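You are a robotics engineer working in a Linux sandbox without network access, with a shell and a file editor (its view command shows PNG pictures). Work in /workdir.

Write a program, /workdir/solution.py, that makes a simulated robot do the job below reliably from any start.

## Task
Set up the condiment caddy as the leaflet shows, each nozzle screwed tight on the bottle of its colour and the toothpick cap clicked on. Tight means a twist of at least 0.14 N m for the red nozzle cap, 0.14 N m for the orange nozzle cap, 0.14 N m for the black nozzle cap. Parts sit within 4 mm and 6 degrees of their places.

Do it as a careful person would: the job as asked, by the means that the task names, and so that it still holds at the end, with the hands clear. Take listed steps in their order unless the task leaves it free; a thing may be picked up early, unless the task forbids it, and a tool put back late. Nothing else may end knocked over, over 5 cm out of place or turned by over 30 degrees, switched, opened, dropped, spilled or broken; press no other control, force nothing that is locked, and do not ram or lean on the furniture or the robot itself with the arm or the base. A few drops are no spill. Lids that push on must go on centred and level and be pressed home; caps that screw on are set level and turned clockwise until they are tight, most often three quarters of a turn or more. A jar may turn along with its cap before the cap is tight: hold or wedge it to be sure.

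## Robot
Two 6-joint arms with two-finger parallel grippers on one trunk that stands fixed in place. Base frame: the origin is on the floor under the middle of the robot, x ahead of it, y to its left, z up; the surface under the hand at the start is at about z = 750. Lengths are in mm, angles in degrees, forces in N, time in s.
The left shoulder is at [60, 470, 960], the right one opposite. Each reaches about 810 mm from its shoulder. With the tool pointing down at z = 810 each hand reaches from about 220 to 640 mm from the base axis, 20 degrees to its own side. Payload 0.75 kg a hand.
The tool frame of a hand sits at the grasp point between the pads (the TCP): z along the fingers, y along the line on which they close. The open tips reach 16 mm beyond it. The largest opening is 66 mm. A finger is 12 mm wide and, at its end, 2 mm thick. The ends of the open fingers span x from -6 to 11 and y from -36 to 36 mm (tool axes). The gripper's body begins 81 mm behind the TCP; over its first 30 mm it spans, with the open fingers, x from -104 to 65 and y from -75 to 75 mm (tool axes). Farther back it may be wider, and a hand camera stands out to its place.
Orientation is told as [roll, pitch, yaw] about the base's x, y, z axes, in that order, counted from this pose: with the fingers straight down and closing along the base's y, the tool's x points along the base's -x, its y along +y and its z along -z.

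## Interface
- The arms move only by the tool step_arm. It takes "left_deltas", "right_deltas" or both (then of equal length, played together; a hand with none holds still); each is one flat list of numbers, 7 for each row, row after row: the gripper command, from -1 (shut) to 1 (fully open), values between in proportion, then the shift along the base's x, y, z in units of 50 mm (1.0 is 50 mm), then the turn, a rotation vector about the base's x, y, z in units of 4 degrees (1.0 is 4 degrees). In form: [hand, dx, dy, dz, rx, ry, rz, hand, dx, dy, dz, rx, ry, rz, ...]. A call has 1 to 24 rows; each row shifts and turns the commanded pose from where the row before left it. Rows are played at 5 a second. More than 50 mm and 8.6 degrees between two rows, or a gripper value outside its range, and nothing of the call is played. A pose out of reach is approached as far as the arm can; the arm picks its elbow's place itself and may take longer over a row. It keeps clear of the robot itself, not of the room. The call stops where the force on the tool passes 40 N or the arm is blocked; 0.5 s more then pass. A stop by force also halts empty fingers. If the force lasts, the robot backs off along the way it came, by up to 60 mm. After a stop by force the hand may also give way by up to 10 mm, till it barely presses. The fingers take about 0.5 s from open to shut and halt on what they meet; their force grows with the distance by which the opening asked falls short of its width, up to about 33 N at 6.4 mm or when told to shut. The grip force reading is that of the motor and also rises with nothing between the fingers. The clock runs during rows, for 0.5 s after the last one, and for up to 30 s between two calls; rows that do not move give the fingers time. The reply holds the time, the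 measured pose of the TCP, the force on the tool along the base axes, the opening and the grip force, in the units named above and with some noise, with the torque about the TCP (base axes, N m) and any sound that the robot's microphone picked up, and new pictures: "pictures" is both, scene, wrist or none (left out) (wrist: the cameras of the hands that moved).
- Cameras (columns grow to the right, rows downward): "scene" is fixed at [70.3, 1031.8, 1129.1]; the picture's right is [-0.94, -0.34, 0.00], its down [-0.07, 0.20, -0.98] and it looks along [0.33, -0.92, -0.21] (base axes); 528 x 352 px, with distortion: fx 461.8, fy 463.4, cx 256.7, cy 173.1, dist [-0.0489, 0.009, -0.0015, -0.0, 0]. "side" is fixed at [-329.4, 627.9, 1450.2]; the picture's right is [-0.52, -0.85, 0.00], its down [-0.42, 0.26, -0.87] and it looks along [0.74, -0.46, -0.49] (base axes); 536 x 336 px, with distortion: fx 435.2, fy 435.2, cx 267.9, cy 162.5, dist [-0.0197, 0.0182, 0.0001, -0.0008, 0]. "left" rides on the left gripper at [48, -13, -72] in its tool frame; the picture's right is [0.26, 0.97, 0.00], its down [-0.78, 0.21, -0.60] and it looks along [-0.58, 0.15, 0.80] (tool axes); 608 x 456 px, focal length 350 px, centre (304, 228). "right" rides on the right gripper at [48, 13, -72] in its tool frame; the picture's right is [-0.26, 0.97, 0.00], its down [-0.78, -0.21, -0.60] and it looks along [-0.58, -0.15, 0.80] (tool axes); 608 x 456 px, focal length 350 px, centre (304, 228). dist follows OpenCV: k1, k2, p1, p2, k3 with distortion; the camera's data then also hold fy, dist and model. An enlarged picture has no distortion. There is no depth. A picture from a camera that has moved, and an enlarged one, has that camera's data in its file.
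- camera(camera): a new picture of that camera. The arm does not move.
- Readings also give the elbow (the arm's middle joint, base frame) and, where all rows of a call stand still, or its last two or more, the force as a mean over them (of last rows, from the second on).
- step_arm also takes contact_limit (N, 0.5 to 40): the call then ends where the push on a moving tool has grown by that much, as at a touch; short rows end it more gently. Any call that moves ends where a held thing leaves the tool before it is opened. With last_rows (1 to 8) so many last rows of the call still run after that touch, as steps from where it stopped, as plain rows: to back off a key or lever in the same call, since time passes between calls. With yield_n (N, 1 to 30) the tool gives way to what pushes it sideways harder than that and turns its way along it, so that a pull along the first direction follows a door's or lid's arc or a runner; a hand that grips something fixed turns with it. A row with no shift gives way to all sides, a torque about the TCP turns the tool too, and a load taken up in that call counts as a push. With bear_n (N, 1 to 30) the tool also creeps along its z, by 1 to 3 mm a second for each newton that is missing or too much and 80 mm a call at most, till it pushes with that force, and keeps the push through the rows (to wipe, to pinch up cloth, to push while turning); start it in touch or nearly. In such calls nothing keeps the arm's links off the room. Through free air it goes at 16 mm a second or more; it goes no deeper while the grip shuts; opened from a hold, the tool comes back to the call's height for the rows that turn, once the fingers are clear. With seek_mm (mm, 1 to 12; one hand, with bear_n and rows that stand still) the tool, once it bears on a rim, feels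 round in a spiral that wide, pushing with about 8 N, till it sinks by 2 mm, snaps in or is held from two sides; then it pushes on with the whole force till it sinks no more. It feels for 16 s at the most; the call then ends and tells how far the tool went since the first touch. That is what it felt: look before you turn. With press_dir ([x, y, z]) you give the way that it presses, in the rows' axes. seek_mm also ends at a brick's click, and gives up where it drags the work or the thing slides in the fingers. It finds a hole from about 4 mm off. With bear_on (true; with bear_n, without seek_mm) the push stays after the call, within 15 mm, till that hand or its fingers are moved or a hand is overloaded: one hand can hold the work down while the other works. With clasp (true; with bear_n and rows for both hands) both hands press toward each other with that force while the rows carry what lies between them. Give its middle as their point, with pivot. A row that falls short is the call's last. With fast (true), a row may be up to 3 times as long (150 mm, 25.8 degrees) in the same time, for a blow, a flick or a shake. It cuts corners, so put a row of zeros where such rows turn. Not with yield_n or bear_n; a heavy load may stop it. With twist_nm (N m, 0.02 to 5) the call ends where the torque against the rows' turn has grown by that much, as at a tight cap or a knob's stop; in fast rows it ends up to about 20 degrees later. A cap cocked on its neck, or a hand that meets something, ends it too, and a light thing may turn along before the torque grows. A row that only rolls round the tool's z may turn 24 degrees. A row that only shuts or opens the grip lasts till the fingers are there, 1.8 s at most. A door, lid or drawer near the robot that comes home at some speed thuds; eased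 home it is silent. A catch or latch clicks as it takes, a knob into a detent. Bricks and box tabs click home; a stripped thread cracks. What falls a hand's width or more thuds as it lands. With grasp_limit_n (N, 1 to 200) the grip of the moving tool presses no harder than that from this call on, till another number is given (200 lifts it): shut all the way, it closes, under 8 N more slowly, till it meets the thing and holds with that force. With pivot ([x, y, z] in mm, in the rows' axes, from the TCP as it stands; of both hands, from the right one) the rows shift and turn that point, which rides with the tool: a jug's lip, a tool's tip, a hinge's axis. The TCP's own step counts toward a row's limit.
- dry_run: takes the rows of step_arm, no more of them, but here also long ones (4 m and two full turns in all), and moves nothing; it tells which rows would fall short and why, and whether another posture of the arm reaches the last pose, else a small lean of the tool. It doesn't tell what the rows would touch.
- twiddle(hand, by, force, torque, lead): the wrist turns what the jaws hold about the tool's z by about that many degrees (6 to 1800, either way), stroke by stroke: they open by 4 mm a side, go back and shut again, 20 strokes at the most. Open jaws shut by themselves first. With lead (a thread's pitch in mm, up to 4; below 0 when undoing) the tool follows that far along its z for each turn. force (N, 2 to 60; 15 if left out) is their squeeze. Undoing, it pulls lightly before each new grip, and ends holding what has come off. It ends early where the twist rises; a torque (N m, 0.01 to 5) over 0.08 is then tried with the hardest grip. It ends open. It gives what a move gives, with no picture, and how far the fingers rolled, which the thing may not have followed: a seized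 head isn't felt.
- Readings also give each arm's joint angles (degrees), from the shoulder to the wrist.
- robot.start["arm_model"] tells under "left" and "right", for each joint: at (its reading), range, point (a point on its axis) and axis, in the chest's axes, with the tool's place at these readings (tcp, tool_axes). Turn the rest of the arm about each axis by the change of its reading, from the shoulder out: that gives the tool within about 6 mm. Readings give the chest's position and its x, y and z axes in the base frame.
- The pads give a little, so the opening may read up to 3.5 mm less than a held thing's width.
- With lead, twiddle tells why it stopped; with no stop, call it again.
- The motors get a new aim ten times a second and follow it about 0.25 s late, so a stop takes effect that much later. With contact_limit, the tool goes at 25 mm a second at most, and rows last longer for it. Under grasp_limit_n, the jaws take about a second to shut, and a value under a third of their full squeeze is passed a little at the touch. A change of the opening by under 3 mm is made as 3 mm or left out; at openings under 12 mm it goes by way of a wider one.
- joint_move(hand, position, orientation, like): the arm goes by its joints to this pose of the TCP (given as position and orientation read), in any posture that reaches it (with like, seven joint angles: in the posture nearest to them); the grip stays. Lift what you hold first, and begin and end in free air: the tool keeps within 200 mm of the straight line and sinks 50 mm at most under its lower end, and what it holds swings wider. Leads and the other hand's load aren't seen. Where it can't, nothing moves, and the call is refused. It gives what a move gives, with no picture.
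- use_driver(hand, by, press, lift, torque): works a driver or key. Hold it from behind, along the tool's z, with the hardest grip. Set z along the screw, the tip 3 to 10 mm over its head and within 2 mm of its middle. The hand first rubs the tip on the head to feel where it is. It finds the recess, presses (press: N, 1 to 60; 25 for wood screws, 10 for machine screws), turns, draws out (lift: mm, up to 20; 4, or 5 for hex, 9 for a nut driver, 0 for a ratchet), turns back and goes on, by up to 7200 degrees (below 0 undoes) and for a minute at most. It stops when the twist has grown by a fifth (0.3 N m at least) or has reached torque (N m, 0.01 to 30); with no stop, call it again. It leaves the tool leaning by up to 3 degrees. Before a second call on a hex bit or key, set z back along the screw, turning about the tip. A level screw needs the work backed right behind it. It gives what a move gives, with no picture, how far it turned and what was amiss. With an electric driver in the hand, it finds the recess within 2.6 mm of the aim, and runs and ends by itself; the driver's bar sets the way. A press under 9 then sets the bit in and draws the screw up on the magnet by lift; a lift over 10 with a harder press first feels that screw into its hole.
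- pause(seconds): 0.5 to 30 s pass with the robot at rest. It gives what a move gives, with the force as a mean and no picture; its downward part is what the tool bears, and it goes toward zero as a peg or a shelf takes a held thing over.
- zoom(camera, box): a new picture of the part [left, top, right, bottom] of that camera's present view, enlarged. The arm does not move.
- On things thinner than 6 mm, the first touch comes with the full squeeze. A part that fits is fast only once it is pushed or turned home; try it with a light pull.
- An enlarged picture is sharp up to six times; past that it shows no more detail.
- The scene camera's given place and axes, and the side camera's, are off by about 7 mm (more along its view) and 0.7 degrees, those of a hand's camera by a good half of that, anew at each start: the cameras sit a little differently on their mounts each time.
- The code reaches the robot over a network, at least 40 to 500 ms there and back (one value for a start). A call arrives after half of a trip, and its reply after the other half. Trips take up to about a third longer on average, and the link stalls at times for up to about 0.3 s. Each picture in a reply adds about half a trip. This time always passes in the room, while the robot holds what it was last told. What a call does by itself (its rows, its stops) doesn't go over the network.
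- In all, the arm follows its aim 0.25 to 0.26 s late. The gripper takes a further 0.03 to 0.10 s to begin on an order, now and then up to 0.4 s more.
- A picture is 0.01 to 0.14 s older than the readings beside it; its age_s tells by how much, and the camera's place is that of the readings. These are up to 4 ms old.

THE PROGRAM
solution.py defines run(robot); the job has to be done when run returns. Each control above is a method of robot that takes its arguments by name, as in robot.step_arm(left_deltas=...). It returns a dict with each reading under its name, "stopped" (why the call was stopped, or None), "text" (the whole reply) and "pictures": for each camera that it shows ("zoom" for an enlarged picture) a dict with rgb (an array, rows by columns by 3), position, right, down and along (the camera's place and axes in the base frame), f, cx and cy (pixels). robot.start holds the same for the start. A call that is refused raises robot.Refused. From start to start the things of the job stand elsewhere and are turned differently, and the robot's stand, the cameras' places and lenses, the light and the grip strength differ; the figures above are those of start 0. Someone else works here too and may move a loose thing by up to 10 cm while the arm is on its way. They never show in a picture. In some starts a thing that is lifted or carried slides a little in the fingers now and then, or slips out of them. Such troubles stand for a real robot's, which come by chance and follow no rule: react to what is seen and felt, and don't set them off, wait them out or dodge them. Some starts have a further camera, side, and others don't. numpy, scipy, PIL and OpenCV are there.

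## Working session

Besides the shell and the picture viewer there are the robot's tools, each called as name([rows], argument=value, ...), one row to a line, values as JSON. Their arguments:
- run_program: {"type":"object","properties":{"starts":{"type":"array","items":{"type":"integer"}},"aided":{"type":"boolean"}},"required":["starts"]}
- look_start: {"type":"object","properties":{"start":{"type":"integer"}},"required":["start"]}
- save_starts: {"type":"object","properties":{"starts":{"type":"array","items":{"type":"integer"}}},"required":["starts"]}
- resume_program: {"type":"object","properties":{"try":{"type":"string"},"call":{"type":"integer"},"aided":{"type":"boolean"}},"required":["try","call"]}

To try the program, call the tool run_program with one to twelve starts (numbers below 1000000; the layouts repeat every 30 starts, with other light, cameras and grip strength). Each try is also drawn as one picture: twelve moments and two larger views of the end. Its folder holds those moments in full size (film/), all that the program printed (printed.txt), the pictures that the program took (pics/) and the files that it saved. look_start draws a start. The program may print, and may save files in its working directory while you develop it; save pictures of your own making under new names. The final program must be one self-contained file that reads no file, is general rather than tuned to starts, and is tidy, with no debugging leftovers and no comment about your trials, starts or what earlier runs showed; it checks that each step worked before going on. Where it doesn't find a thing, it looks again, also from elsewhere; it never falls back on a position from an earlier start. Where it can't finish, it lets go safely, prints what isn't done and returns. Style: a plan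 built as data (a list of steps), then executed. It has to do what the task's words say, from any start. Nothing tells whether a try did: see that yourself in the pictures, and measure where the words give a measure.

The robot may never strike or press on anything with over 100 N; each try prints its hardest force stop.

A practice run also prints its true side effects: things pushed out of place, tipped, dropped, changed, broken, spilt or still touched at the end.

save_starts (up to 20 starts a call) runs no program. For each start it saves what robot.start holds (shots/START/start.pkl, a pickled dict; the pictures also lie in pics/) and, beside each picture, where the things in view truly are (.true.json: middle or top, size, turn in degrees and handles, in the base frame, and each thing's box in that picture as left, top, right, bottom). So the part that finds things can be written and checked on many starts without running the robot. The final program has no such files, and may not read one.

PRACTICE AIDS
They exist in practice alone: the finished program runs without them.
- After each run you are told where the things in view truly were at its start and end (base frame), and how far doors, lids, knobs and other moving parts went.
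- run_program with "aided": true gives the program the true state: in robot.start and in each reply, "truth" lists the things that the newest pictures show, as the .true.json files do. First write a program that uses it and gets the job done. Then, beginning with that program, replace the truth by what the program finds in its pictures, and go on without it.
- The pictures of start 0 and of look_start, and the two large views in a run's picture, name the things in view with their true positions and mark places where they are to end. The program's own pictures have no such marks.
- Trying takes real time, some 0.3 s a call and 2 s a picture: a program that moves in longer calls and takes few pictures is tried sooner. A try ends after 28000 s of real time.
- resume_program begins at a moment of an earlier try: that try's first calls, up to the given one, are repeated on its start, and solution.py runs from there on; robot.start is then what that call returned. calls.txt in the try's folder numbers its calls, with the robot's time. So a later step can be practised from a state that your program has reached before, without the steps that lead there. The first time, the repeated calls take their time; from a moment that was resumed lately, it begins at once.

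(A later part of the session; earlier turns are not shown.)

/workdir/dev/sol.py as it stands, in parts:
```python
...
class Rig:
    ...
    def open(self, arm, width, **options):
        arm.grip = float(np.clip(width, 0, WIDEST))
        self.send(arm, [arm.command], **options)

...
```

```bash
cd /workdir && grep -v "joints allow" runs/023_start12/log.txt | awk '/PLAN handle/{f=1} /PLAN card/{f=0} f' | cut -c1-170 | head -60; echo ------; grep -v "joints allow" runs/023_start13/log.txt | awk '/PLAN jar cap/{f=1} /PLAN red/{f=0} f' | cut -c1-170 | head -70
```

```text
  22    40  PLAN handle 3.1 L tilt 40 z101 x45 op 32 at [644. 279. 758.] seat L tilt 40 z101 x45 op 26 at [498. -51. 758.] 0s
  26    48  v007 handle 0.50/130 0.58/119 d [-2.2 -9.1 -2.9] [-4.8  0.9 -1.2] err [-2.2 -9.1 -2.9]
  26    48  PLAN handle 3.2 L tilt 40 z101 x45 op 32 at [641. 270. 758.] seat L tilt 40 z101 x45 op 26 at [498. -51. 758.] 0s
  29    50  v008 handle 0.47/116 0.47/135 d [ 2.4 -3.4 -2. ] [-3.7  0.4  2.1] err [  0.2 -12.5  -2. ]
  29    50  RECOVER the handle is not where it should be
  31    52  LOCATE handle
  40    66   recognise handle True [644. 279. 813.] true [640.0, 284.0, 813.0]
  40    66  PLAN handle 3.1 L tilt 40 z101 x45 op 32 at [644. 279. 758.] seat L tilt 40 z101 x45 op 26 at [498. -51. 758.] 0s
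  43    80  v012 handle 0.51/141 d [ 0.4 -0.6 -0.1] [ 0.   0.2 -0.1] err [ 0.3 -0.4 -0.1]
  46    84  v013 handle 0.59/162 d [-0.2  0.4  0.2] [0.3 0.3 0.1] err [ 0.1 -0.   0.2]
  49    88  settled [0.2 1.4 0.3]
  50    89  shut handle miss [0.5 1.4 0.1] F [3.0, 0.8, 4.3] M [0.21, 0.26, -0.18] op 11.6
  52    91  v014 handle 0.68/110 d [-0.  -0.1  1. ] [-0.5  0.1 -0.1] err [-0.1 -0.6  0.3]
  52    91  ONWARD handle seat L tilt 39 z101 x45 op 26 at [498. -51. 758.] 1.3 0s
  58   112  watch [  -7. -279.  147.] 0.6s
  60   112   v015,016 handle 0.62/399 d [-0.3  0.9 -0.9] [ 0.3  0.2 -0.1] err [-0.8 -0.1  0.9]
  60   112   v015,016 caddy 0.86/345 d [0.  0.2 0.2] [ 0.1  0.  -0. ] err [-0.  -0.   0.2]
  60   112  lined [ 7.1 29.8  3.3] true off seat [-5.8  6.  29.1] tilt 3.0 yaw 1.0
  67   124  settled [ 0.6 -2.3  6.1]
  69   129   wiggled 1.5 h 25.9 miss [-2.5 -0.5 -1. ] F [0.5, -1.3, 3.6] M [-0.16, 0.16, -0.17] op 11.6
  70   133   wiggled 2.5 h 25.8 miss [-2.4 -1.   0.3] F [2.6, -4.3, 4.6] M [-0.06, 0.19, -0.07] op 11.6
  71   136   wiggled 3.5 h 18.5 miss [-1.8  1.2 -6.3] F [-7.8, 17.3, -0.3] M [-0.17, 0.05, -0.14] op 11.6
  71   136  lowered 18.0 True h 18.5 miss [-1.8  1.2 -6.3] F [-7.8, 17.3, -0.3] M [-0.17, 0.05, -0.14] op 11.6
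  73   142   wiggled 1.0 h -0.2 miss [-1.3  1.1 -4.3] F [0.9, -0.5, -1.4] M [0.11, -0.02, -0.06] op 11.6
  73   142  lowered -2 True h -0.2 miss [-1.3  1.1 -4.3] F [0.9, -0.5, -1.4] M [0.11, -0.02, -0.06] op 11.6
  75   142   v017,018 handle 0.66/363 d [ 0.6 -0.3  0.7] [ 0.2 -0.9 -0.2] err [-0.4  0.7  0.7]
  75   142   v017,018 caddy 0.87/347 d [-0.  -0.1  0.3] [ 0.  0. -0.] err [-0.1 -0.1  0.3]
  75   142  lined [1.6 0.4 0.2] true off seat [-1.  0.  0.] tilt 0.0 yaw 0.0
  75   142  let go miss [-1.3  1.1 -4.3] F [0.9, -0.5, -1.4] M [0.11, -0.02, -0.06] op 11.6
  80   147   v019,020 caddy 0.85/402 d [ 0.  -0.   0.3] [ 0.  0. -0.] err [-0.1 -0.1  0.3]
  80   147   v019,020 handle 0.59/390 d [-0.5  0.1  0.3] [-0.1  0.   0.1] err [-0.6  0.   0.3]
  80   147  CHECK handle True [0.6 0.  0.1] true off seat [0. 0. 0.] tilt 0.0 yaw 0.0
  80   147  CHECKPOINT handle
------
  23    46  PLAN jar cap 4.1 R tilt 50 z10 x0 op 58 at [ 430. -268.  750.] seat R tilt 50 z10 x0 op 52 at [632.  -2. 814.] 0s
  26    52  v007 jar cap 0.90/50 d [-1.2  1.   0.7] [ 0.   0.1 -0. ] err [-1.2  1.   0.7]
  29    54  v008 jar cap 0.88/53 d [ 0.  -0.3  0.8] [0.  0.1 0. ] err [-1.2  0.7  0.8]
  30    56  settled [ 0.4 -1.   0.8]
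  31    57  shut jar cap miss [ 0.  -0.   1.1] F [5.8, 1.3, -0.1] M [-0.12, -0.21, -0.02] op 36.6
  33    59  v009 jar cap 0.73/43 d [1.2 0.1 0.6] [-0.2  0.5 -0. ] err [-0.5  0.3  1.1]
  33    59  ONWARD jar cap seat R tilt 50 z10 x0 op 52 at [632.  -2. 814.] 1.4 0s
  36    64   v010 jar cap 0.80/43 d [ 0.3  0.8 -0.2] [-0.   0.2  0. ] err [-1.1 -0.4  0.9]
  36    64   v010 jar 0.54/51 d [ 0.3  0.6 -0. ] [-0.1  0.  -0. ] err [ 0.1  0.7 -0. ]
  36    64  lined [ 1.2 19.4  0.6] true off seat [ 0.8  0.6 18.5] tilt 0.0 yaw -44.0
  41    72  settled [0.6 0.5 1.6]
  43    77   wiggled 1.5 h -0.4 miss [-1.1 -1.  -5.1] F [-6.3, -3.9, 3.8] M [0.12, -0.04, -0.06] op 36.6
  43    77  lowered -2 True h -0.4 miss [-1.1 -1.  -5.1] F [-6.3, -3.9, 3.8] M [0.12, -0.04, -0.06] op 36.6
  44    77   v011 jar cap 0.74/43 d [-0.2 -0.2 -0.5] [-1.4  0.7  0. ] err [-0.4 -0.5  0.5]
  44    77   v011 jar 0.70/18 d [-0.2 -0.6 -0. ] [ 0. -0.  0.] err [ 0.8  0.1 -0. ]
  44    77  lined [ 1.9 -0.9  2.4] true off seat [-0.3  0.3 -1.5] tilt 3.0 yaw -44.0
  45    78   play 25 miss [-0.3 -0.4 -0.9] F [-8.2, -5.0, 7.7] M [0.13, -0.14, -0.04] op 36.6
  46    80   play 25 miss [-0.5 -1.  -1.8] F [9.1, 4.7, 12.0] M [-0.04, 0.04, 0.12] op 36.6
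  47    82   play 25 miss [-0.8 -1.3 -2.1] F [-2.0, -1.8, 18.5] M [0.29, -0.08, -0.06] op 36.6
  48    84   play 25 miss [-1.  -1.7 -2.5] F [10.2, 6.7, 24.1] M [-0.01, 0.06, 0.11] op 36.6
  49    85   play 25 miss [ -4.3  -5.3 -15.8] F [6.9, 2.6, 19.7] M [0.31, -0.18, -0.09] op 35.5
  50    86     MOVED caddy [547.0, -70.0, 767.0] 0 -> [551.0, -66.0, 767.0] 0
  50    86     MOVED jar [624.0, 3.0, 789.0] 1 -> [632.0, 10.0, 791.0] 7
  50    86    send raised the jar cap is not where it should be
  50    86   play raised the jar cap is not where it should be
  50    86  press_home raised the jar cap is not where it should be
  50    86  RECOVER the jar cap is not where it should be
  54    90  LOCATE jar cap
  63   100   recognise jar cap True [633.  -0. 822.] true [629.0, 7.0, 819.0]
  63   100  PLAN jar cap 2.8 L tilt 50 z10 x0 op 58 at [633.  -0. 814.] seat L tilt 50 z10 x0 op 52 at [632.  -1. 814.] 0s
  67   109  v015 jar cap 0.88/39 d [ 0.7  1.1 -2.2] [0. 0. 0.] err [-0.2  0.9  0.3]
  70   112  v016 jar cap 0.85/45 d [ 0.3 -0.4 -2.3] [ 0. -0.  0.] err [0.1 0.5 0.2]
  73   116  settled [ 0.4 -0.3  0.2]
  74   117  shut jar cap miss [ 0.9 -0.7  0.7] F [-16.1, 14.0, 2.8] M [-0.06, -0.29, -0.05] op 36.6
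  75   119    MOVED jar [630.0, 7.0, 789.0] 0 -> [629.0, 7.0, 818.0] 0
  76   119  v017 jar cap 0.84/47 d [-0.1 -0.3 -0.6] [ 0.  -0.2  0. ] err [-0.2 -0.  -0.2]
  76   119  ONWARD jar cap seat L tilt 50 z10 x0 op 52 at [632.  -1. 814.] 1.1 0s
  77   120    MOVED jar [629.0, 7.0, 818.0] 0 -> [628.0, 5.0, 845.0] 0
  78   122    MOVED jar [628.0, 5.0, 845.0] 0 -> [627.0, 5.0, 815.0] 0
  79   122   v018 jar cap 0.88/47 d [-0.  -0.   0.1] [ 0. -0.  0.] err [-0.4  0.5 -0. ]
  79   122   v018 jar 0.34/55 d [-0.8 -0.1  0.1] [-0. -0. -0.] err [ -0.8   0.6 -25.9]
  79   122  lined [ 0.4 23.4  0.1] true off seat [ 0.   0.  -2.5] tilt 0.0 yaw -42.0
  82   126     MOVED jar [628.0, 6.0, 815.0] 2 -> [629.0, 9.0, 796.0] 1
  83   127     MOVED jar [629.0, 9.0, 796.0] 1 -> [629.0, 10.0, 807.0] 3
  84   129     MOVED jar [629.0, 10.0, 807.0] 3 -> [628.0, 9.0, 798.0] 3
  85   130     MOVED jar [628.0, 9.0, 798.0] 3 -> [630.0, 8.0, 808.0] 3
  86   132     MOVED jar [630.0, 8.0, 808.0] 3 -> [629.0, 8.0, 802.0] 2
  86   132  settled [ 1.1  3.  -1.9]
  87   133     MOVED jar [629.0, 8.0, 802.0] 2 -> [629.0, 8.0, 789.0] 2
  87   133  lowered -2 True h -2.5 miss [ 1.3  3.6 -0.5] F [4.6, -2.3, 6.5] M [0.23, 0.32, 0.04] op 36.6
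  88   133   v019 jar cap 0.83/42 d [0.1 0.2 0.5] [-1.2 -1.9  0. ] err [-0.4  0.5  0.5]
  88   133   v019 jar 0.82/16 d [ 2.2  3.4 -0. ] [-0.  0. -0.] err [-0.6  1.1 -0. ]
  88   133  lined [ 4.1 -1.9  2. ] true off seat [-1.1  1.6 -2.5] tilt 2.0 yaw -42.0
  89   135    MOVED jar [629.0, 8.0, 789.0] 2 -> [628.0, 9.0, 810.0] 1
  91   140  watch [ -88. -238.  122.] 0.3s
  93   140   v020,021 jar cap 0.85/91 d [-0.1  0.2  0. ] [-0.8 -0.8  0. ] err [-0.3  0.4  0.3]
  93   140   v020,021 jar 0.42/98 d [2.  2.3 0.1] [-0.  -0.1  0. ] err [ -0.8  -0.1 -23.9]
  93   140  lined [ 0.6 21.7  0.8] true off seat [-1.3  0.7 -2.5] tilt 1.0 yaw -42.0
  94   142     MOVED jar [629.0, 8.0, 813.0] 1 -> [626.0, 0.0, 815.0] 0
  95   143     MOVED jar [626.0, 0.0, 815.0] 0 -> [634.0, 13.0, 815.0] 1
 100   150  settled [ 4.1 -0.4 10.3]
 101   152     MOVED jar [632.0, 9.0, 814.0] 4 -> [628.0, 8.0, 789.0] 2
 101   152  lowered -2 True h -5.0 miss [-0.3 -0.1 -3. ] F [8.2, -5.6, 11.8] M [0.22, 0.09, 0.01] op 36.6
 103   152   v022,023 jar cap 0.83/82 d [0.3 0.  2.7] [ 2.  -0.7 -0.1] err [0.1 0.8 0.3]
 103   152   v022,023 jar 0.75/31 d [0.  0.6 0. ] [ 0.1 -0.  -0. ] err [0.3 0.5 0. ]
 103   152  lined [ 0.6 -2.2  1.3] true off seat [-1.6 -0.6 -2.5] tilt 2.0 yaw -43.0
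 104   154   play 25 miss [ 0.2  0.3 -0.3] F [-7.3, 7.4, 19.4] M [-0.36, -0.46, -0.03] op 36.6
 105   156   play 25 miss [0.2 0.9 0.1] F [-12.1, 11.3, 25.6] M [-0.4, -0.4, 0.04] op 36.6
 106   158   play 25 miss [-0.1  1.7 -0.6] F [0.9, 1.1, 29.7] M [-0.34, -0.49, -0.01] op 36.6
 107   159    send raised the jar cap is not where it should be
```

```bash
cd /workdir && cat dev/mont.py | head -30; python3 - <<'E'
import cv2,numpy as np
ims=[cv2.imread(f'runs/023_start0/v{k:03d}.jpg') for k in (35,38,39,40)]
ims=[cv2.resize(i,(608,456)) for i in ims]
cv2.imwrite('dev/t.png',np.vstack([np.hstack(ims[:2]),np.hstack(ims[2:])]))
E
python3 - <<'E'
import json
d=json.load(open('/workdir/shots/0/pics/000_side.true.json')) if False else None
import glob
f=glob.glob('/workdir/shots/0/**/*side*.true.json',recursive=True)[0]
d=json.load(open(f))
L=d if isinstance(d,list) else d.get('things',d)
for o in L:
    if 'chop' in o['name'] or 'cup' in o['name']: print(o)
E
```

```text
import cv2,numpy as np
def mont(ims,out='/workdir/dev/t.png',cols=3,scale=1,labels=None):
    h=max(i.shape[0] for i in ims);w=max(i.shape[1] for i in ims);L=[]
    for k,i in enumerate(ims):
        if i.ndim==2:i=np.dstack([i]*3)
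        c=np.zeros((h,w,3),np.uint8);c[:i.shape[0],:i.shape[1]]=i[:,:,::-1]
        if scale!=1:c=cv2.resize(c,None,fx=scale,fy=scale,interpolation=cv2.INTER_AREA if scale<1 else cv2.INTER_CUBIC)
        cv2.putText(c,str(labels[k] if labels is not None else k),(4,18),0,.6,(0,255,255),2);L.append(c)
    while len(L)%cols:L.append(np.zeros_like(L[0]))
    cv2.imwrite(out,np.vstack([np.hstack(L[i:i+cols]) for i in range(0,len(L),cols)]))
{'name': 'chopstick cup', 'centre': [507.0, -337.0, 795.0], 'size': [44.0, 44.0, 90.0], 'yaw': 16.0, 'tilt': 0, 'foot_top_z': [750.0, 840.0], 'box': [377, 141, 395, 171]}
{'name': 'chopstick bundle', 'centre': [312.0, -74.0, 763.0], 'size': [31.0, 27.0, 200.0], 'yaw': -173.0, 'tilt': 90, 'foot_top_z': [750.0, 777.0], 'box': [335, 204, 394, 243]}
```

View /workdir/dev/t.png

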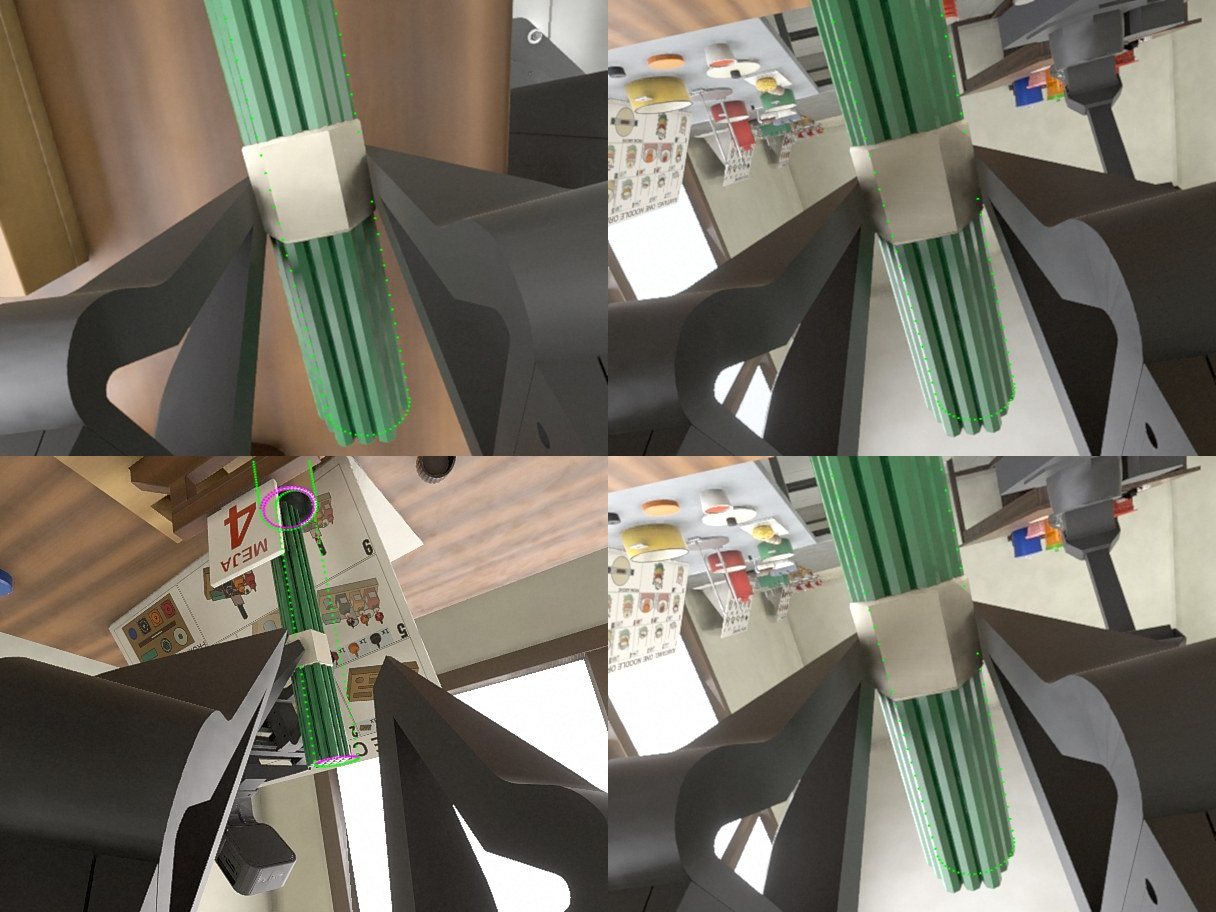

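```bash
cd /workdir && ls runs/023_start0/pics | sed -n '60,80p'; python3 - <<'E'
import cv2,numpy as np,glob
ims=[cv2.imread(f'runs/023_start0/v{k:03d}.jpg') for k in (33,34)]
fs=sorted(glob.glob('runs/023_start12/v*.jpg'))
print(len(fs))
cv2.imwrite('dev/t.png',np.hstack(ims))
E
grep -v "joints allow" runs/023_start12/log.txt | awk '/PLAN chopsticks/{f=1} f' | cut -c1-170 | head -40
```

```text
134_right.png
140_right.json
140_right.png
141_zoom.json
141_zoom.png
145_right.json
145_right.png
146_zoom.json
146_zoom.png
151_right.json
151_right.png
152_zoom.json
152_zoom.png
158_right.json
158_right.png
161_right.json
161_right.png
166_right.json
166_right.png
172_right.json
172_right.png
39
 128   229  PLAN chopsticks 2.4 L tilt 80 z125 x0 op 50 at [ 324. -132.  763.] seat L tilt 80 z125 x0 op 44 at [482.  -7. 761.] 3s
 132   241  v034 chopsticks 0.48/72 d [-1.8  1.3  0.1] [0.  0.  1.4] err [-1.8  1.3  0.1]
 135   244  v035 chopsticks 0.48/79 d [1.2 0.2 1.7] [ 0.  -0.  -1.1] err [-0.6  1.5  1.7]
 138   248  settled [ 0.7 -0.7 -0.3]
 139   250  shut chopsticks miss [ 1.3 -2.2 -0.4] F [-0.2, 3.3, 2.0] M [-0.02, 0.13, 0.02] op 30.0
 141   252  v036 chopsticks 0.61/80 d [-1.3 -0.1  1.5] [ 1.4  0.2 -0.2] err [-1.5  0.1  3.2]
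 141   252  ONWARD chopsticks seat L tilt 79 z125 x0 op 44 at [482.  -7. 761.] 2.2 0s
 146   264  watch [-242.  -42.  140.] 0.2s
 148   264   v037,038 chopsticks 0.52/182 d [-0.8 -1.3 -2.7] [ 1.5 -0.2 -0. ] err [ 0.8 -0.6 -0.9]
 148   264   v037,038 cup 0.83/98 d [ 0.3  0.2 -0.6] [0. 0. 0.] err [-0.4  0.4 -0.6]
 148   264  lined [ 2.  91.9  4.1] true off seat [-1.8  9.6 92.2] tilt 4.0 yaw 91.0
 151   269  settled [ 0.8 -1.1  1.5]
 152   270  lowered 79 True h 81.4 miss [ 0.3 -0.8  2.4] F [1.6, 0.7, 2.6] M [0.07, 0.01, -0.33] op 30.0
 154   277   wiggled 1.0 h 0.8 miss [ 0.8 -0.4 -2.6] F [7.2, -4.5, 1.9] M [0.22, -0.04, 0.21] op 30.0
 154   277  lowered -2 True h 0.8 miss [ 0.8 -0.4 -2.6] F [7.2, -4.5, 1.9] M [0.22, -0.04, 0.21] op 30.0
 156   277   v039,040 chopsticks 0.49/89 d [ 0.   0.1 -0.7] [-0.2  0.2  0. ] err [ 1.4  0.1 -1.4]
 156   277   v039,040 cup 0.70/139 d [-0.1 -0.1 -0.3] [ 0.1 -0.2  0. ] err [-0.5  0.3 -0.3]
 156   277  lined [ 1.1 -0.1  0.7] true off seat [-1.  -0.2  1. ] tilt 0.0 yaw 90.0
 156   277  let go miss [ 0.8 -0.4 -2.6] F [7.2, -4.5, 1.9] M [0.22, -0.04, 0.21] op 30.0
 161   282   v041,042 cup 0.67/157 d [ 0.4  0.1 -0.6] [ 0.1 -0.1  0. ] err [-0.1  0.4 -0.6]
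 161   282   v041,042 chopsticks 0.53/99 d [ 2.1  1.2 -1.8] [-0.3  1.2 -0. ] err [ 1.6  1.5 -2.8]
 161   282  CHECK chopsticks True [2.2 0.  0. ] true off seat [0. 0. 1.] tilt 0.0 yaw 91.0
 161   282  CHECKPOINT chopsticks
```

View /workdir/dev/t.png

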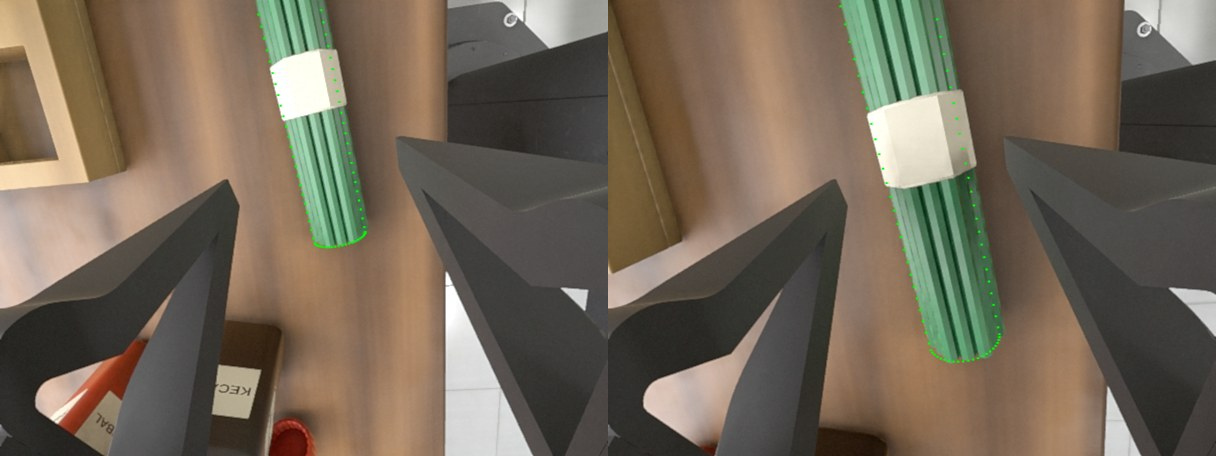

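```bash
cd /workdir && ls runs/023_start5 | grep -v '^v' | head -20; cat runs/023_start5/printed.txt | tail -5 | cut -c1-300; for s in 5 28 3 13; do echo "== $s"; grep -v "joints allow" runs/023_start$s/log.txt | awk '/STROKES/{f=1} f' | grep -E "STROKES|twisted|MOVED|cap |RECOVER|!!" | cut -c1-150 | head -32; done
```

```text
calls.txt
ck_159.pkl
ck_24.pkl
ck_50.pkl
ck_72.pkl
film
film.png
log.txt
pics
printed.txt
raw.pkl
solution.py
jar True
jar cap True
red bottle True
red nozzle True
159 calls 260 s sim 413 s real 20 s cpu
== 5
  97   138  STROKES red nozzle 1.3 ('left', 120, 0) 0.5s
 100   143  cap [0.5 1.2 0.1] true off seat [0. 0. 0.] tilt 0.0 yaw -40.0
 103   147  cap [0.4 0.7 0.3] true off seat [0. 0. 0.] tilt 0.0 yaw -40.0
 106   153  cap [0.4 0.7 0.4] true off seat [0. 0. 0.] tilt 0.0 yaw -40.0
 111   164  twisted 120 M6 0.08 miss [-0.2 -0.3 -2.3] F [8.8, -11.3, -5.4] M [-0.26, -0.13, 0.07] op 32.5
 114   169  cap [ 1.  -1.2  0.6] true off seat [ 0.  0. -1.] tilt 0.0 yaw -155.0
 119   179  twisted 240 M6 0.09 miss [ 1.1  0.9 -0.8] F [11.6, -15.4, -1.5] M [0.13, 0.13, 0.1] op 31.8
 122   184  cap [ 0.8 -2.1  0.5] true off seat [ 0.  0. -2.] tilt 0.0 yaw 88.0
 125   192  twisted 360 M6 0.08 miss [ 0.9 -0.2 -0.4] F [8.5, -12.8, 0.1] M [0.04, 0.08, 0.08] op 33.0
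 128   197  cap [ 0.6 -3.   0.4] true off seat [ 0.  0. -4.] tilt 0.0 yaw -32.0
 131   204  twisted 480 M6 0.09 miss [ 1.  -0.2 -0.7] F [11.1, -16.2, -0.1] M [0.12, 0.13, 0.1] op 32.8
 134   209  cap [ 0.5 -4.2  0.4] true off seat [ 0.  0. -5.] tilt 0.0 yaw -152.0
 137   217  twisted 600 M6 0.32 miss [3.3 3.7 0. ] F [10.2, -13.5, 0.4] M [0.21, 0.22, 0.33] op 32.3
 140   222  cap [ 0.4 -5.1  0.4] true off seat [ 0.  0. -6.] tilt 0.0 yaw 140.0
 143   229    MOVED red bottle [365.0, 58.0, 818.0] 1 -> [364.0, 52.0, 820.0] 6
 143   229    MOVED red nozzle [365.0, 58.0, 889.0] 1 -> [362.0, 44.0, 890.0] 6
 143   229  twisted 720 M6 0.09 miss [5.  3.2 1.9] F [8.8, -10.1, -0.1] M [0.18, 0.24, 0.1] op 25.6
 144   230   MOVED red bottle [364.0, 52.0, 820.0] 6 -> [365.0, 57.0, 818.0] 0
 144   230   MOVED red nozzle [362.0, 44.0, 890.0] 6 -> [365.0, 57.0, 888.0] 0
 146   234  cap [ 0.5 -5.2  0.3] true off seat [ 0.  0. -6.] tilt 0.0 yaw 140.0
 149   242  twisted 840 M6 0.41 miss [2.4 1.3 0.9] F [5.5, -8.3, -0.2] M [-0.14, -0.03, 0.4] op 32.6
 152   247  cap [ 0.3 -5.5  0.6] true off seat [ 0.  0. -6.] tilt 0.0 yaw 140.0
 155   254  twisted 960 M6 0.32 miss [2.8 3.  0.3] F [8.6, -11.8, -0.3] M [0.22, 0.19, 0.33] op 32.3
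== 28
 105   179  STROKES red nozzle 1.3 ('right', 120, 0) 0.5s
 109   189  cap [0.6 0.2 0.4] true off seat [0. 0. 0.] tilt 0.0 yaw -59.0
 112   193  cap [0.6 0.3 0.3] true off seat [0. 0. 0.] tilt 0.0 yaw -59.0
 117   203  cap [0.2 0.4 0.4] true off seat [0. 0. 0.] tilt 0.0 yaw -59.0
 120   211  twisted 120 M6 0.07 miss [ 1.8 -0.6  0.2] F [7.5, 11.1, -3.8] M [-0.03, -0.22, 0.07] op 31.7
 123   216  cap [ 0.2 -1.2  0.6] true off seat [ 0.  0. -1.] tilt 0.0 yaw -173.0
 126   224  twisted 240 M6 0.08 miss [ 2.6 -0.5  2.5] F [6.3, 9.3, -2.0] M [-0.22, -0.18, 0.08] op 33.1
 129   230  cap [ 0.1 -2.4  0.7] true off seat [ 0.  0. -2.] tilt 0.0 yaw 69.0
 132   238  twisted 360 M6 0.01 miss [ 1.5 -0.7  0.3] F [8.6, 13.7, 0.3] M [-0.27, 0.22, 0.0] op 33.1
 135   243  cap [ 0.1 -3.7  0.8] true off seat [ 0.  0. -4.] tilt 0.0 yaw -52.0
 138   252  twisted 480 M6 0.06 miss [ 0.9 -0.7  1.7] F [6.2, 9.7, -0.1] M [-0.19, -0.14, 0.06] op 31.7
 141   257  cap [ 0.1 -5.   0.8] true off seat [ 0.  0. -5.] tilt 0.0 yaw -171.0
 144   266  twisted 600 M6 0.39 miss [ 2.1 -0.5 -0.2] F [7.2, 7.6, 0.2] M [0.01, -0.21, 0.39] op 31.7
 147   271  cap [ 0.1 -5.8  0.8] true off seat [ 0.  0. -6.] tilt 0.0 yaw 121.0
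 150   279    MOVED red bottle [344.0, -47.0, 818.0] 0 -> [336.0, -49.0, 820.0] 8
 150   279    MOVED red nozzle [344.0, -47.0, 888.0] 0 -> [326.0, -50.0, 890.0] 8
 150   279  RECOVER the right hand was stopped at the red nozzle
 153   284     MOVED red bottle [335.0, -50.0, 820.0] 8 -> [341.0, -48.0, 818.0] 0
 153   284     MOVED red nozzle [327.0, -55.0, 890.0] 8 -> [341.0, -48.0, 888.0] 0
 154   285  STROKES red nozzle 1.3 ('right', 120, 0) 0.4s
 157   288  cap [ 1.1 -6.6  0.4] true off seat [ 0.  0. -6.] tilt 0.0 yaw 121.0
 160   292  cap [ 1.  -6.2  0.3] true off seat [ 0.  0. -6.] tilt 0.0 yaw 121.0
 163   299  cap [ 0.2 -5.5  0.6] true off seat [ 0.  0. -6.] tilt 0.0 yaw 121.0
 168   310    MOVED caddy [406.0, -135.0, 767.0] 0 -> [404.0, -137.0, 767.0] 0
 168   310    MOVED red bottle [340.0, -48.0, 818.0] 1 -> [332.0, -54.0, 820.0] 8
 168   310    MOVED red nozzle [340.0, -48.0, 888.0] 1 -> [324.0, -58.0, 890.0] 8
 168   310  RECOVER the right hand was stopped at the red nozzle
 171   314     MOVED red bottle [332.0, -52.0, 820.0] 7 -> [338.0, -51.0, 818.0] 0
 171   314     MOVED red nozzle [324.0, -54.0, 890.0] 7 -> [338.0, -51.0, 888.0] 0
== 3
 131   206  STROKES red nozzle 1.7 ('right', 120, 20) 0.3s
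 134   210  cap [0.1 0.5 0.4] true off seat [0. 0. 0.] tilt 0.0 yaw -136.0
 137   213  cap [0.3 0.7 0.3] true off seat [0. 0. 0.] tilt 0.0 yaw -136.0
 140   219  cap [0.3 0.8 0.1] true off seat [0. 0. 0.] tilt 0.0 yaw -136.0
 145   228  twisted 120 M6 0.08 miss [ 1.3 -1.4  6.5] F [-14.3, -8.9, 1.5] M [0.11, -0.16, 0.13] op 33.2
 148   234  cap [ 0.5 -0.2  0.1] true off seat [ 0.  0. -1.] tilt 0.0 yaw 109.0
 153   243    MOVED red bottle [582.0, -197.0, 818.0] 0 -> [583.0, -197.0, 824.0] 1
 153   243  twisted 240 M6 0.02 miss [-0.9  1.  -2.4] F [-17.4, -11.1, -3.5] M [0.27, -0.12, 0.1] op 32.3
 154   244   MOVED red bottle [583.0, -197.0, 824.0] 1 -> [582.0, -197.0, 818.0] 0
 154   244   MOVED red nozzle [584.0, -197.0, 897.0] 1 -> [582.0, -197.0, 892.0] 0
 156   248  cap [ 0.6 -2.   0.3] true off seat [ 0.  0. -2.] tilt 0.0 yaw -11.0
 159   256  twisted 360 M6 -0.02 miss [-1.3  1.6 -1. ] F [-15.1, -8.9, -0.2] M [0.33, -0.2, 0.09] op 32.2
 162   261  cap [ 0.8 -2.8  0.4] true off seat [ 0.  0. -4.] tilt 0.0 yaw -130.0
 165   268  twisted 480 M6 -0.03 miss [-0.1  0.2 -0.4] F [-14.9, -11.0, 0.6] M [0.33, -0.22, 0.09] op 33.1
 168   273  cap [ 0.7 -4.1  0.3] true off seat [ 0.  0. -5.] tilt 0.0 yaw 111.0
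 171   281    MOVED red bottle [583.0, -197.0, 818.0] 1 -> [578.0, -198.0, 818.0] 0
 171   281    MOVED red nozzle [584.0, -197.0, 889.0] 1 -> [578.0, -197.0, 888.0] 0
 171   281  twisted 600 M6 0.10 miss [ 3.2 -4.7  0.3] F [-4.0, -4.3, 0.4] M [-0.12, 0.15, 0.04] op 31.7
 174   286  cap [ 0.6 -4.6  0.1] true off seat [ 0.  0. -6.] tilt 0.0 yaw 44.0
 177   294  twisted 720 M6 0.11 miss [ 4.7 -6.1  1.6] F [-13.7, -10.2, 0.4] M [0.13, -0.22, 0.18] op 31.2
 180   299  cap [ 0.6 -4.9  0. ] true off seat [ 0.  0. -6.] tilt 0.0 yaw 44.0
 183   306    MOVED caddy [520.0, -106.0, 767.0] 0 -> [516.0, -107.0, 767.0] 0
 183   306    MOVED red bottle [576.0, -199.0, 818.0] 0 -> [567.0, -200.0, 820.0] 4
 183   306    MOVED red nozzle [575.0, -199.0, 888.0] 0 -> [564.0, -196.0, 890.0] 4
 183   306  twisted 840 M6 0.05 miss [ 4.7 -7.3  2.6] F [3.0, -0.4, 4.2] M [-0.19, 0.37, -0.06] op 24.1
 184   307   MOVED red nozzle [564.0, -196.0, 890.0] 4 -> [569.0, -202.0, 888.0] 0
 186   312  cap [ 0.2 -4.1  0.5] true off seat [ 0.  0. -6.] tilt 0.0 yaw 44.0
 189   319  twisted 960 M6 0.27 miss [ 0.9 -0.5  0.7] F [-14.4, -10.9, -0.1] M [0.2, -0.21, 0.35] op 33.1
== 13
 210   298  STROKES red nozzle 1.4 ('right', 120, 10) 0.2s
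 213   302  cap [0.1 0.2 0.3] true off seat [0. 0. 0.] tilt 0.0 yaw -102.0
 216   305  cap [0.1 0.5 0.3] true off seat [0. 0. 0.] tilt 0.0 yaw -102.0
 221   314  cap [0.2 0.7 0.1] true off seat [0. 0. 0.] tilt 0.0 yaw -102.0
 224   321  twisted 120 M6 0.05 miss [ 0.6 -0.6  0.4] F [-14.1, -10.3, -0.4] M [0.11, -0.12, 0.08] op 32.9
 227   327  cap [ 0.6 -0.6  0.4] true off seat [ 0.  0. -1.] tilt 0.0 yaw 143.0
 230   334  twisted 240 M6 0.04 miss [-0.2 -0.5 -0. ] F [-14.0, -10.0, -0.1] M [0.16, -0.19, 0.08] op 32.2
 233   340  cap [ 0.3 -1.9  0.4] true off seat [ 0.  0. -2.] tilt 0.0 yaw 24.0
 236   346  twisted 360 M6 0.02 miss [ 0.1 -0.9 -1. ] F [-15.1, -9.7, -1.2] M [0.19, -0.12, 0.06] op 31.8
 239   352  cap [ 0.3 -3.2  0.3] true off seat [ 0.  0. -4.] tilt 0.0 yaw -93.0
 242   358  twisted 480 M6 0.04 miss [ 0.5 -1.4  0.1] F [-15.1, -9.9, 0.3] M [0.03, -0.1, 0.05] op 32.9
 245   364  cap [ 0.1 -4.5  0.2] true off seat [ 0.  0. -5.] tilt 0.0 yaw 148.0
 248   371  twisted 600 M6 0.19 miss [-0.6 -1.1  0.9] F [-13.4, -10.3, 0.2] M [0.22, -0.22, 0.24] op 32.9
 251   377  cap [ 0.1 -5.3  0.3] true off seat [ 0.  0. -6.] tilt 0.0 yaw 77.0
 254   384    MOVED caddy [550.0, -66.0, 767.0] 0 -> [546.0, -67.0, 767.0] 0
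 254   384    MOVED red bottle [552.0, -174.0, 818.0] 0 -> [540.0, -170.0, 820.0] 8
 254   384    MOVED red nozzle [552.0, -174.0, 888.0] 0 -> [533.0, -165.0, 890.0] 8
 254   384  RECOVER the right hand was stopped at the red nozzle
 257   388     MOVED red nozzle [534.0, -169.0, 890.0] 6 -> [545.0, -175.0, 888.0] 0
 257   388  STROKES red nozzle 1.4 ('right', 120, 10) 0.3s
 260   390  cap [ 2.  -9.   0.2] true off seat [ 0.  0. -6.] tilt 0.0 yaw 78.0
 263   393  cap [ 0.6 -5.4  0. ] true off seat [ 0.  0. -6.] tilt 0.0 yaw 78.0
 270   404  cap [ 0.2 -5.3  0.2] true off seat [ 0.  0. -6.] tilt 0.0 yaw 78.0
 275   414    MOVED red bottle [546.0, -175.0, 818.0] 0 -> [540.0, -172.0, 820.0] 7
 275   414    MOVED red nozzle [546.0, -175.0, 888.0] 0 -> [532.0, -168.0, 890.0] 7
 275   414  RECOVER the right hand was stopped at the red nozzle
 278   417     MOVED red bottle [540.0, -173.0, 820.0] 6 -> [545.0, -175.0, 818.0] 0
 278   417     MOVED red nozzle [533.0, -170.0, 890.0] 6 -> [545.0, -175.0, 888.0] 0
```

```bash
cd /workdir && cat dev/plan_test.py; cat dev/pd.py; cat dev/exp.py | head -70; cat dev/dt.py | head -30
```

```text
from exp import *
import json,re,types
def layout(s):
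    txt=open('/workdir/dev/lay.txt').read().split('== ')[s+1];out={}
    for m in re.finditer(r'^\s+([a-z ]+?)\s+(\[.*?\]) (\[.*?\]) (\S+) (\d+)',txt,re.M):
        o=dict(name=m[1],centre=json.loads(m[2]),yaw=float(m[4]),tilt=float(m[5]));out[NAMES[m[1]]]=tpose(o)
    return out
def spots(rig):
    pts=np.vstack([apply(t.pose,t.shape.skin)[:,:2] for t in rig.things.values() if t.pose is not None and t.name!='leaflet']);eq=ConvexHull(pts).equations
    g=box(np.arange(200,720,10),np.arange(-560,520,10),[TABLE]);return g[(g[:,:2]@eq[:,:2].T+eq[:,2]).max(1)<-5]
def make(s):
    rig=Rig(types.SimpleNamespace(start=pickle.load(open(f'/workdir/shots/{s}/start.pkl','rb'))))
    for n,T in layout(s).items(): rig.things[n].pose=T
    th=rig.things;th['rack'].pose=th['handle'].pose@pose(p=(0,0,-8));rig.spots=spots(rig)
    x=max([630]+[apply(t.pose,t.shape.skin)[:,0].max()+20 for t in th.values() if t.pose is not None and t.pose[1,3]<0])
    th['leaflet'].pose=pose(rz(-90*DEG)@LEAFLET_LEAN,(x,-230,752));return rig
def far(t): return -min(norm((t.goal[:3,3]-a.shoulder)[:2]) for a in RIG.arms)
if __name__=='__main__':
  for s in map(int,sys.argv[1:]):
    RIG=rig=make(s);th=rig.things;t0=time.time();out=[]
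    col=('red','orange','black')
    for group in(['pot','cup','tissue box'],['lid'],[c+' bottle' for c in col]+['jar'],[c+' nozzle' for c in col],['jar cap'],['handle'],['card'],['chopsticks']):
      for t in best_order(rig,[th[n] for n in group]):
        txt=t.name.replace('bottle','B').replace('nozzle','N').replace('orange ','o').replace('black ','k').replace('red ','r').replace('tissue box','tis').replace('chopsticks','chop')+':'
        try:
          for i in range(5):
            c,kind,a,b=plan_transfer(rig,t);txt+='%s%d%s%.0f '%(a.arm.name[0].upper(),round(a.grasp.tilt/DEG),{'seat':'=','table':'_','hands':'>'}[kind],c)
            if kind!='table':break
            t.pose=b.pose if b.pose[2,2]<.7 else pose(rz(heading(b.pose[:3,0])),[*b.pose[:2,3],750])
          t.pose=t.goal
          if 'nozzle' in t.name:
            c,arm,tools=plan_strokes(rig,t);txt+='@%s%d/%d/%.0f '%(arm.name[0].upper(),round(angle(tools[0][:3,2],-UP)/DEG),10*len(tools)-10,c);t.pose=shifted(t.goal,-6*UP)
        except Trouble as e: txt+='FAIL('+str(e)[16:21]+') ';t.pose=t.goal
        if not re.fullmatch(r'[^:]*:[LR]-?\d+=[0-3] ',txt): out.append(txt)
    print(s,'%ds'%(time.time()-t0),'|'.join(out),flush=True)
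from plan_test import *
import os,plan_test,collections
ORDER=['pot','cup','tissue box','lid','red bottle','orange bottle','black bottle','jar','red nozzle','orange nozzle','black nozzle','jar cap','handle','card','chopsticks']
def upto(s,name):
    rig=make(s);th=rig.things
    for n in ORDER[:ORDER.index(name)]:
        th[n].pose=th[n].goal if 'nozzle' not in n else shifted(th[n].goal,-6*UP)
    return rig
def why(rig,t,T,rise,strain=0):
    obstacles=rig.obstacles(but=[t])
    for arm in rig.arms:
        c=collections.Counter();best=(-99,)
        for g in grasps_of(t,True):
            for P in [turned(P,rot((T[:3,0] if t.topple is None and not lying(t) else UP)*k*DEG),apply(P,g.point)) for P in t.variants(T) for k in {strain,-strain}]:
                W=P@g.tool
                if W[2,2]>=-.1: c['up']+=1;continue
                q=arm.joints(W)
                if q is None:
                    loc=arm.from_foot@W
                    if norm(loc[:3,3]-HAND*loc[:3,2])>LONGEST:c['far']+=1
                    else:
                        q=unchain(loc);c['J%d'%(1+np.argmax((q<JOINT_LOW)|(q>JOINT_HIGH)))]+=1
                    continue
                gaps=obstacles.gaps(*arm.balls(q,g.width+5));f,b=gaps[:FINGERS_END].min(),gaps[FINGERS_END:].min()
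                best=max(best,tuple(map(float,(round(min(f,b),1),round(f,1),round(b,1),round(g.tilt/DEG),gaps.argmin()-FINGERS_END))))
                if f<2:c['fing']+=1
                elif b<3:c['body']+=1
                elif best_stance(arm,g,[P],obstacles,rise,TO_LEAVE) is None:c['way']+=1
                else:c['OK']+=1
        print('  ',arm.name,'%d'%norm((T[:3,3]-arm.shoulder)[:2]),dict(c),best)
if __name__=='__main__':
  name=sys.argv[1]
  for s in map(int,sys.argv[2:]):
    rig=upto(s,name);t=rig.things[name];print(s,name,len(grasps_of(t,True)));why(rig,t,t.pose,lift_of(t),int(os.environ.get('ST',0)));print('  goal');why(rig,t,t.goal,t.depth+30)
import sys,pickle,time
from sol import *
np.set_printoptions(suppress=True,linewidth=200,precision=2)
NAMES={'condiment caddy':'caddy','handle board':'handle','table number':'card','chilli sauce bottle':'red bottle','tomato sauce bottle':'orange bottle','soy sauce bottle':'black bottle','relish pot':'pot','pot lid':'lid','chopstick cup':'cup','chopstick bundle':'chopsticks','toothpick jar':'jar','tissue box':'tissue box','red nozzle cap':'red nozzle','orange nozzle cap':'orange nozzle','black nozzle cap':'black nozzle','toothpick jar cap':'jar cap'}
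CAT=catalogue()
def tpose(o):
    n=NAMES[o['name']];S=CAT[n].shape
    R=rz(o['yaw']*DEG)@(rx(o['tilt']*DEG)@rz(90*DEG) if n=='chopsticks' else ry(o['tilt']*DEG))
    return pose(R,o['centre'])@pose(p=-S.middle*UP)
def truth(r): return {NAMES[o['name']]:tpose(o) for o in r['truth'] if o['name'] in NAMES}
def light(v): return dict(rgb=v.rgb,f=v.focal,cx=v.centre[0]+.5,cy=v.centre[1]+.5,camera=v.camera,screens=[T for _,T in v.screens])
def heavy(d): return View(d,d['camera'],list(zip(FINGERS,d['screens'])))
def overlay(v,placed,others=(),col=(0,255,0),im=None):
    if im is None: im=(255*(v.rgb/255)**.75).astype('u1').copy()
    for shape,T in placed:
        c=contour(v,shape,T,[p for p in others if p[1] is not T],most=400)
        for (x,y),o in zip(c.pixels,c.outer): cv2.circle(im,(int(x*16),int(y*16)),9,col if o else (255,0,255),-1,cv2.LINE_AA,4)
    return im
import glob
def setup(robot,run):
    d=pickle.load(open(f'/workdir/runs/{run}/survey.pkl','rb'));tr=truth(robot.start)
    if 'arm_model' not in robot.start or len(robot.start['pictures'])<3:
        s=pickle.load(open(f'/workdir/shots/{run.split("start")[1]}/start.pkl','rb'));keep=robot.start;robot.start=s;rig=Rig(robot);robot.start=keep
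        for a in rig.arms:a.read(keep);a.restart()
    else: rig=Rig(robot)
    for a,e in zip(rig.arms,d['errors']):a.set_errors(e)
    rig.fix=d['caddy']@inverse(d['truth']['caddy'])
    for n,T in tr.items(): rig.things[n].pose=rig.fix@T
    rig.things['rack'].pose=rig.fix@d['truth']['handle']@pose(p=(0,0,-8));rig.shots=[]
    return rig
def say(rig,arm,tag,*names):
    r=rig.reply;tr={NAMES[o['name']]:o for o in r.get('truth',[])}
    print('%5.1f'%r['time'],tag,'miss',arm.tool()[:3,3]-arm.tool(arm.aim)[:3,3],'F',r[arm.name+'_wrist_force'],'M',r[arm.name+'_wrist_torque'],'op',arm.opening,*[(tr[n]['centre'],tr[n]['yaw'],tr[n]['tilt']) for n in names if n in tr],*[l for l in r['text'].split('\n') if not l.startswith(('left','right','time','chest','truth'))])
def peek(rig,arm,*things):
    r=rig.robot.camera(camera=arm.name);p=r['pictures'][arm.name];tool=arm.tool(arm.joints_at(p));v=View(p,tool@arm.mount,arm.fingers(tool,arm.opening))
    rig.reply={**rig.reply,'truth':r.get('truth',[])}
    out=[]
    for t,sp in things:
        f=fit([v],t.shape,t.pose,sp,rig.placed([t]));d=apply(f.pose,t.shape.middle)-t.middle
        print('   fit',t.name,'%.2f/%d'%(f.support,f.amount),d,rotvec(f.pose[:3,:3]@t.pose[:3,:3].T)/DEG)
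        if f.support>.3:
            t.pose=f.pose
            if arm.load is t: arm.hold=inverse(arm.tool())@f.pose
    rig.shots.append(overlay(v,[(t.shape,t.pose) for t,_ in things],rig.placed()));return v
def grasp_at(p,az,tilt,spin=0): return pose(tool_axes(az,tilt*DEG,0,spin*DEG),p)
def pick(rig,arm,t,make,width,lift=45,**k):
    park(rig,rig.other(arm));arm.grip=min(66,width+18);T=make();back=-T[:3,2]
    rig.travel(arm,arm.joints(shifted(T,back*50)));rig.glide(arm,shifted(T,back*30),rest=2);rig.learn(arm)
    peek(rig,arm,(t,freedom(3,0,0,(3 if t.period or t.pose[2,2]<.5 else 0)*DEG)));T=make()
    rig.glide(arm,T,40,1);say(rig,arm,'at grasp')
    rig.open(arm,0,**k);say(rig,arm,'shut',t.name)
    peek(rig,arm,(t,freedom(2,1,2*DEG,(4 if t.period or t.pose[2,2]<.5 else 0)*DEG)));arm.load=t;arm.hold=inverse(arm.tool())@t.pose
    rig.glide(arm,shifted(T,lift*UP),rest=1);peek(rig,arm,(t,freedom(1,1,2*DEG,(2 if t.period or t.pose[2,2]<.5 else 0)*DEG)));say(rig,arm,'lifted',t.name)
def leave(rig,arm,w,back):
    rig.open(arm,w,grasp_limit_n=200);arm.load=None;rig.glide(arm,shifted(arm.tool(arm.aim),back))
def nearest(t,ref):
    G=t.goal;a=heading((inverse(G)@ref)[:3,0]);a=a-wrap(a,t.period) if t.period else a
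    return G@pose(rz(a))
def insert(rig,arm,t,yaw,tol=.8,hover=4,tries=5,over=5):
    ref=pose(rz(yaw));T=nearest(t,ref)@inverse(arm.hold)
    rig.travel(arm,arm.joints(shifted(T,UP*(t.depth+35))));rig.glide(arm,shifted(T,UP*(t.depth+14)),rest=2)
    peek(rig,arm,(t,freedom(1,1,2*DEG,2*DEG*bool(t.period))),(t.base,freedom(2,0,0,.5*DEG*bool(t.base.period))))
    T=nearest(t,ref)@inverse(arm.hold)
    for i in range(tries):
        m=rig.settle(arm,shifted(T,UP*(t.depth+hover)),12*UP,tol,arm.hold[:3,3]);say(rig,arm,'settled %s'%m)
        s=rig.glide(arm,shifted(T,UP*(t.depth-min(12,t.depth+over))),25,1);h=(t.pose[:3,3]-t.goal[:3,3]);say(rig,arm,'peck %s'%h)
        if h[2]<t.depth-3: break
        rig.glide(arm,shifted(T,UP*(t.depth+hover)))
    rig.glide(arm,shifted(T,-UP*over),30,1);say(rig,arm,'down %s'%(t.pose[:3,3]-t.goal[:3,3]));return T
def finish(rig,cols=5,scale=.62):
from exp import *
from mont import mont
import types
def prep(run):
    views,tr,d=survey_data(run);s=int(run.split('start')[1])%30
    rig=Rig(types.SimpleNamespace(start=pickle.load(open(f'/workdir/shots/{s}/start.pkl','rb'))));rig.things['caddy'].pose=d['caddy']
    cam=[0]*8+[1]*8+[1]*6+[0]*6;G=apply(d['caddy'],ring(0,170))[None]
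    for k in(0,1):
        vs=[v for v,c in zip(views,cam) if c==k];g=TABLE_COLOUR/np.median(np.vstack([rgb[seen] for rgb,seen in(v.colours(G) for v in vs[:8])]),0)
        for v in vs:v.gain=np.float32(g)
    rig.table=table_corners(views)
    return rig,views,tr
if __name__=='__main__':
  for run in [RUNS[int(k)] for k in sys.argv[1:]]:
    rig,views,tr=prep(run);out=run[4:]+str(rig.table[0]);t0=time.time()
    for n,t in list(rig.things.items())[1:]:
        m,T=detect(rig,views,t,t.rests) if n!='card' else best_supported(rig,views,t,[P@pose(p=(0,-50,0)) for P in t.base.variants(t.base.pose)],3);t.pose=T
        if T is None: out+=' %s NONE'%n;continue
        if n in tr:
            G=t.nearest(tr[n],T);e=norm(apply(G,t.shape.middle)-t.middle);a=norm(rotvec(G[:3,:3]@T[:3,:3].T))/DEG
            out+=' %s %.2f'%(n[:3]+n.split()[-1][0].upper(),m)+('(%.0f,%.0f)'%(e,a) if e>2.5 or a>4 else '')
        else: out+=' %s %.2f %s %.0f'%(n,m,T[:2,3].round(),heading(T[:3,0])/DEG)
    print(out,'%.0fs'%(time.time()-t0),flush=True)
```

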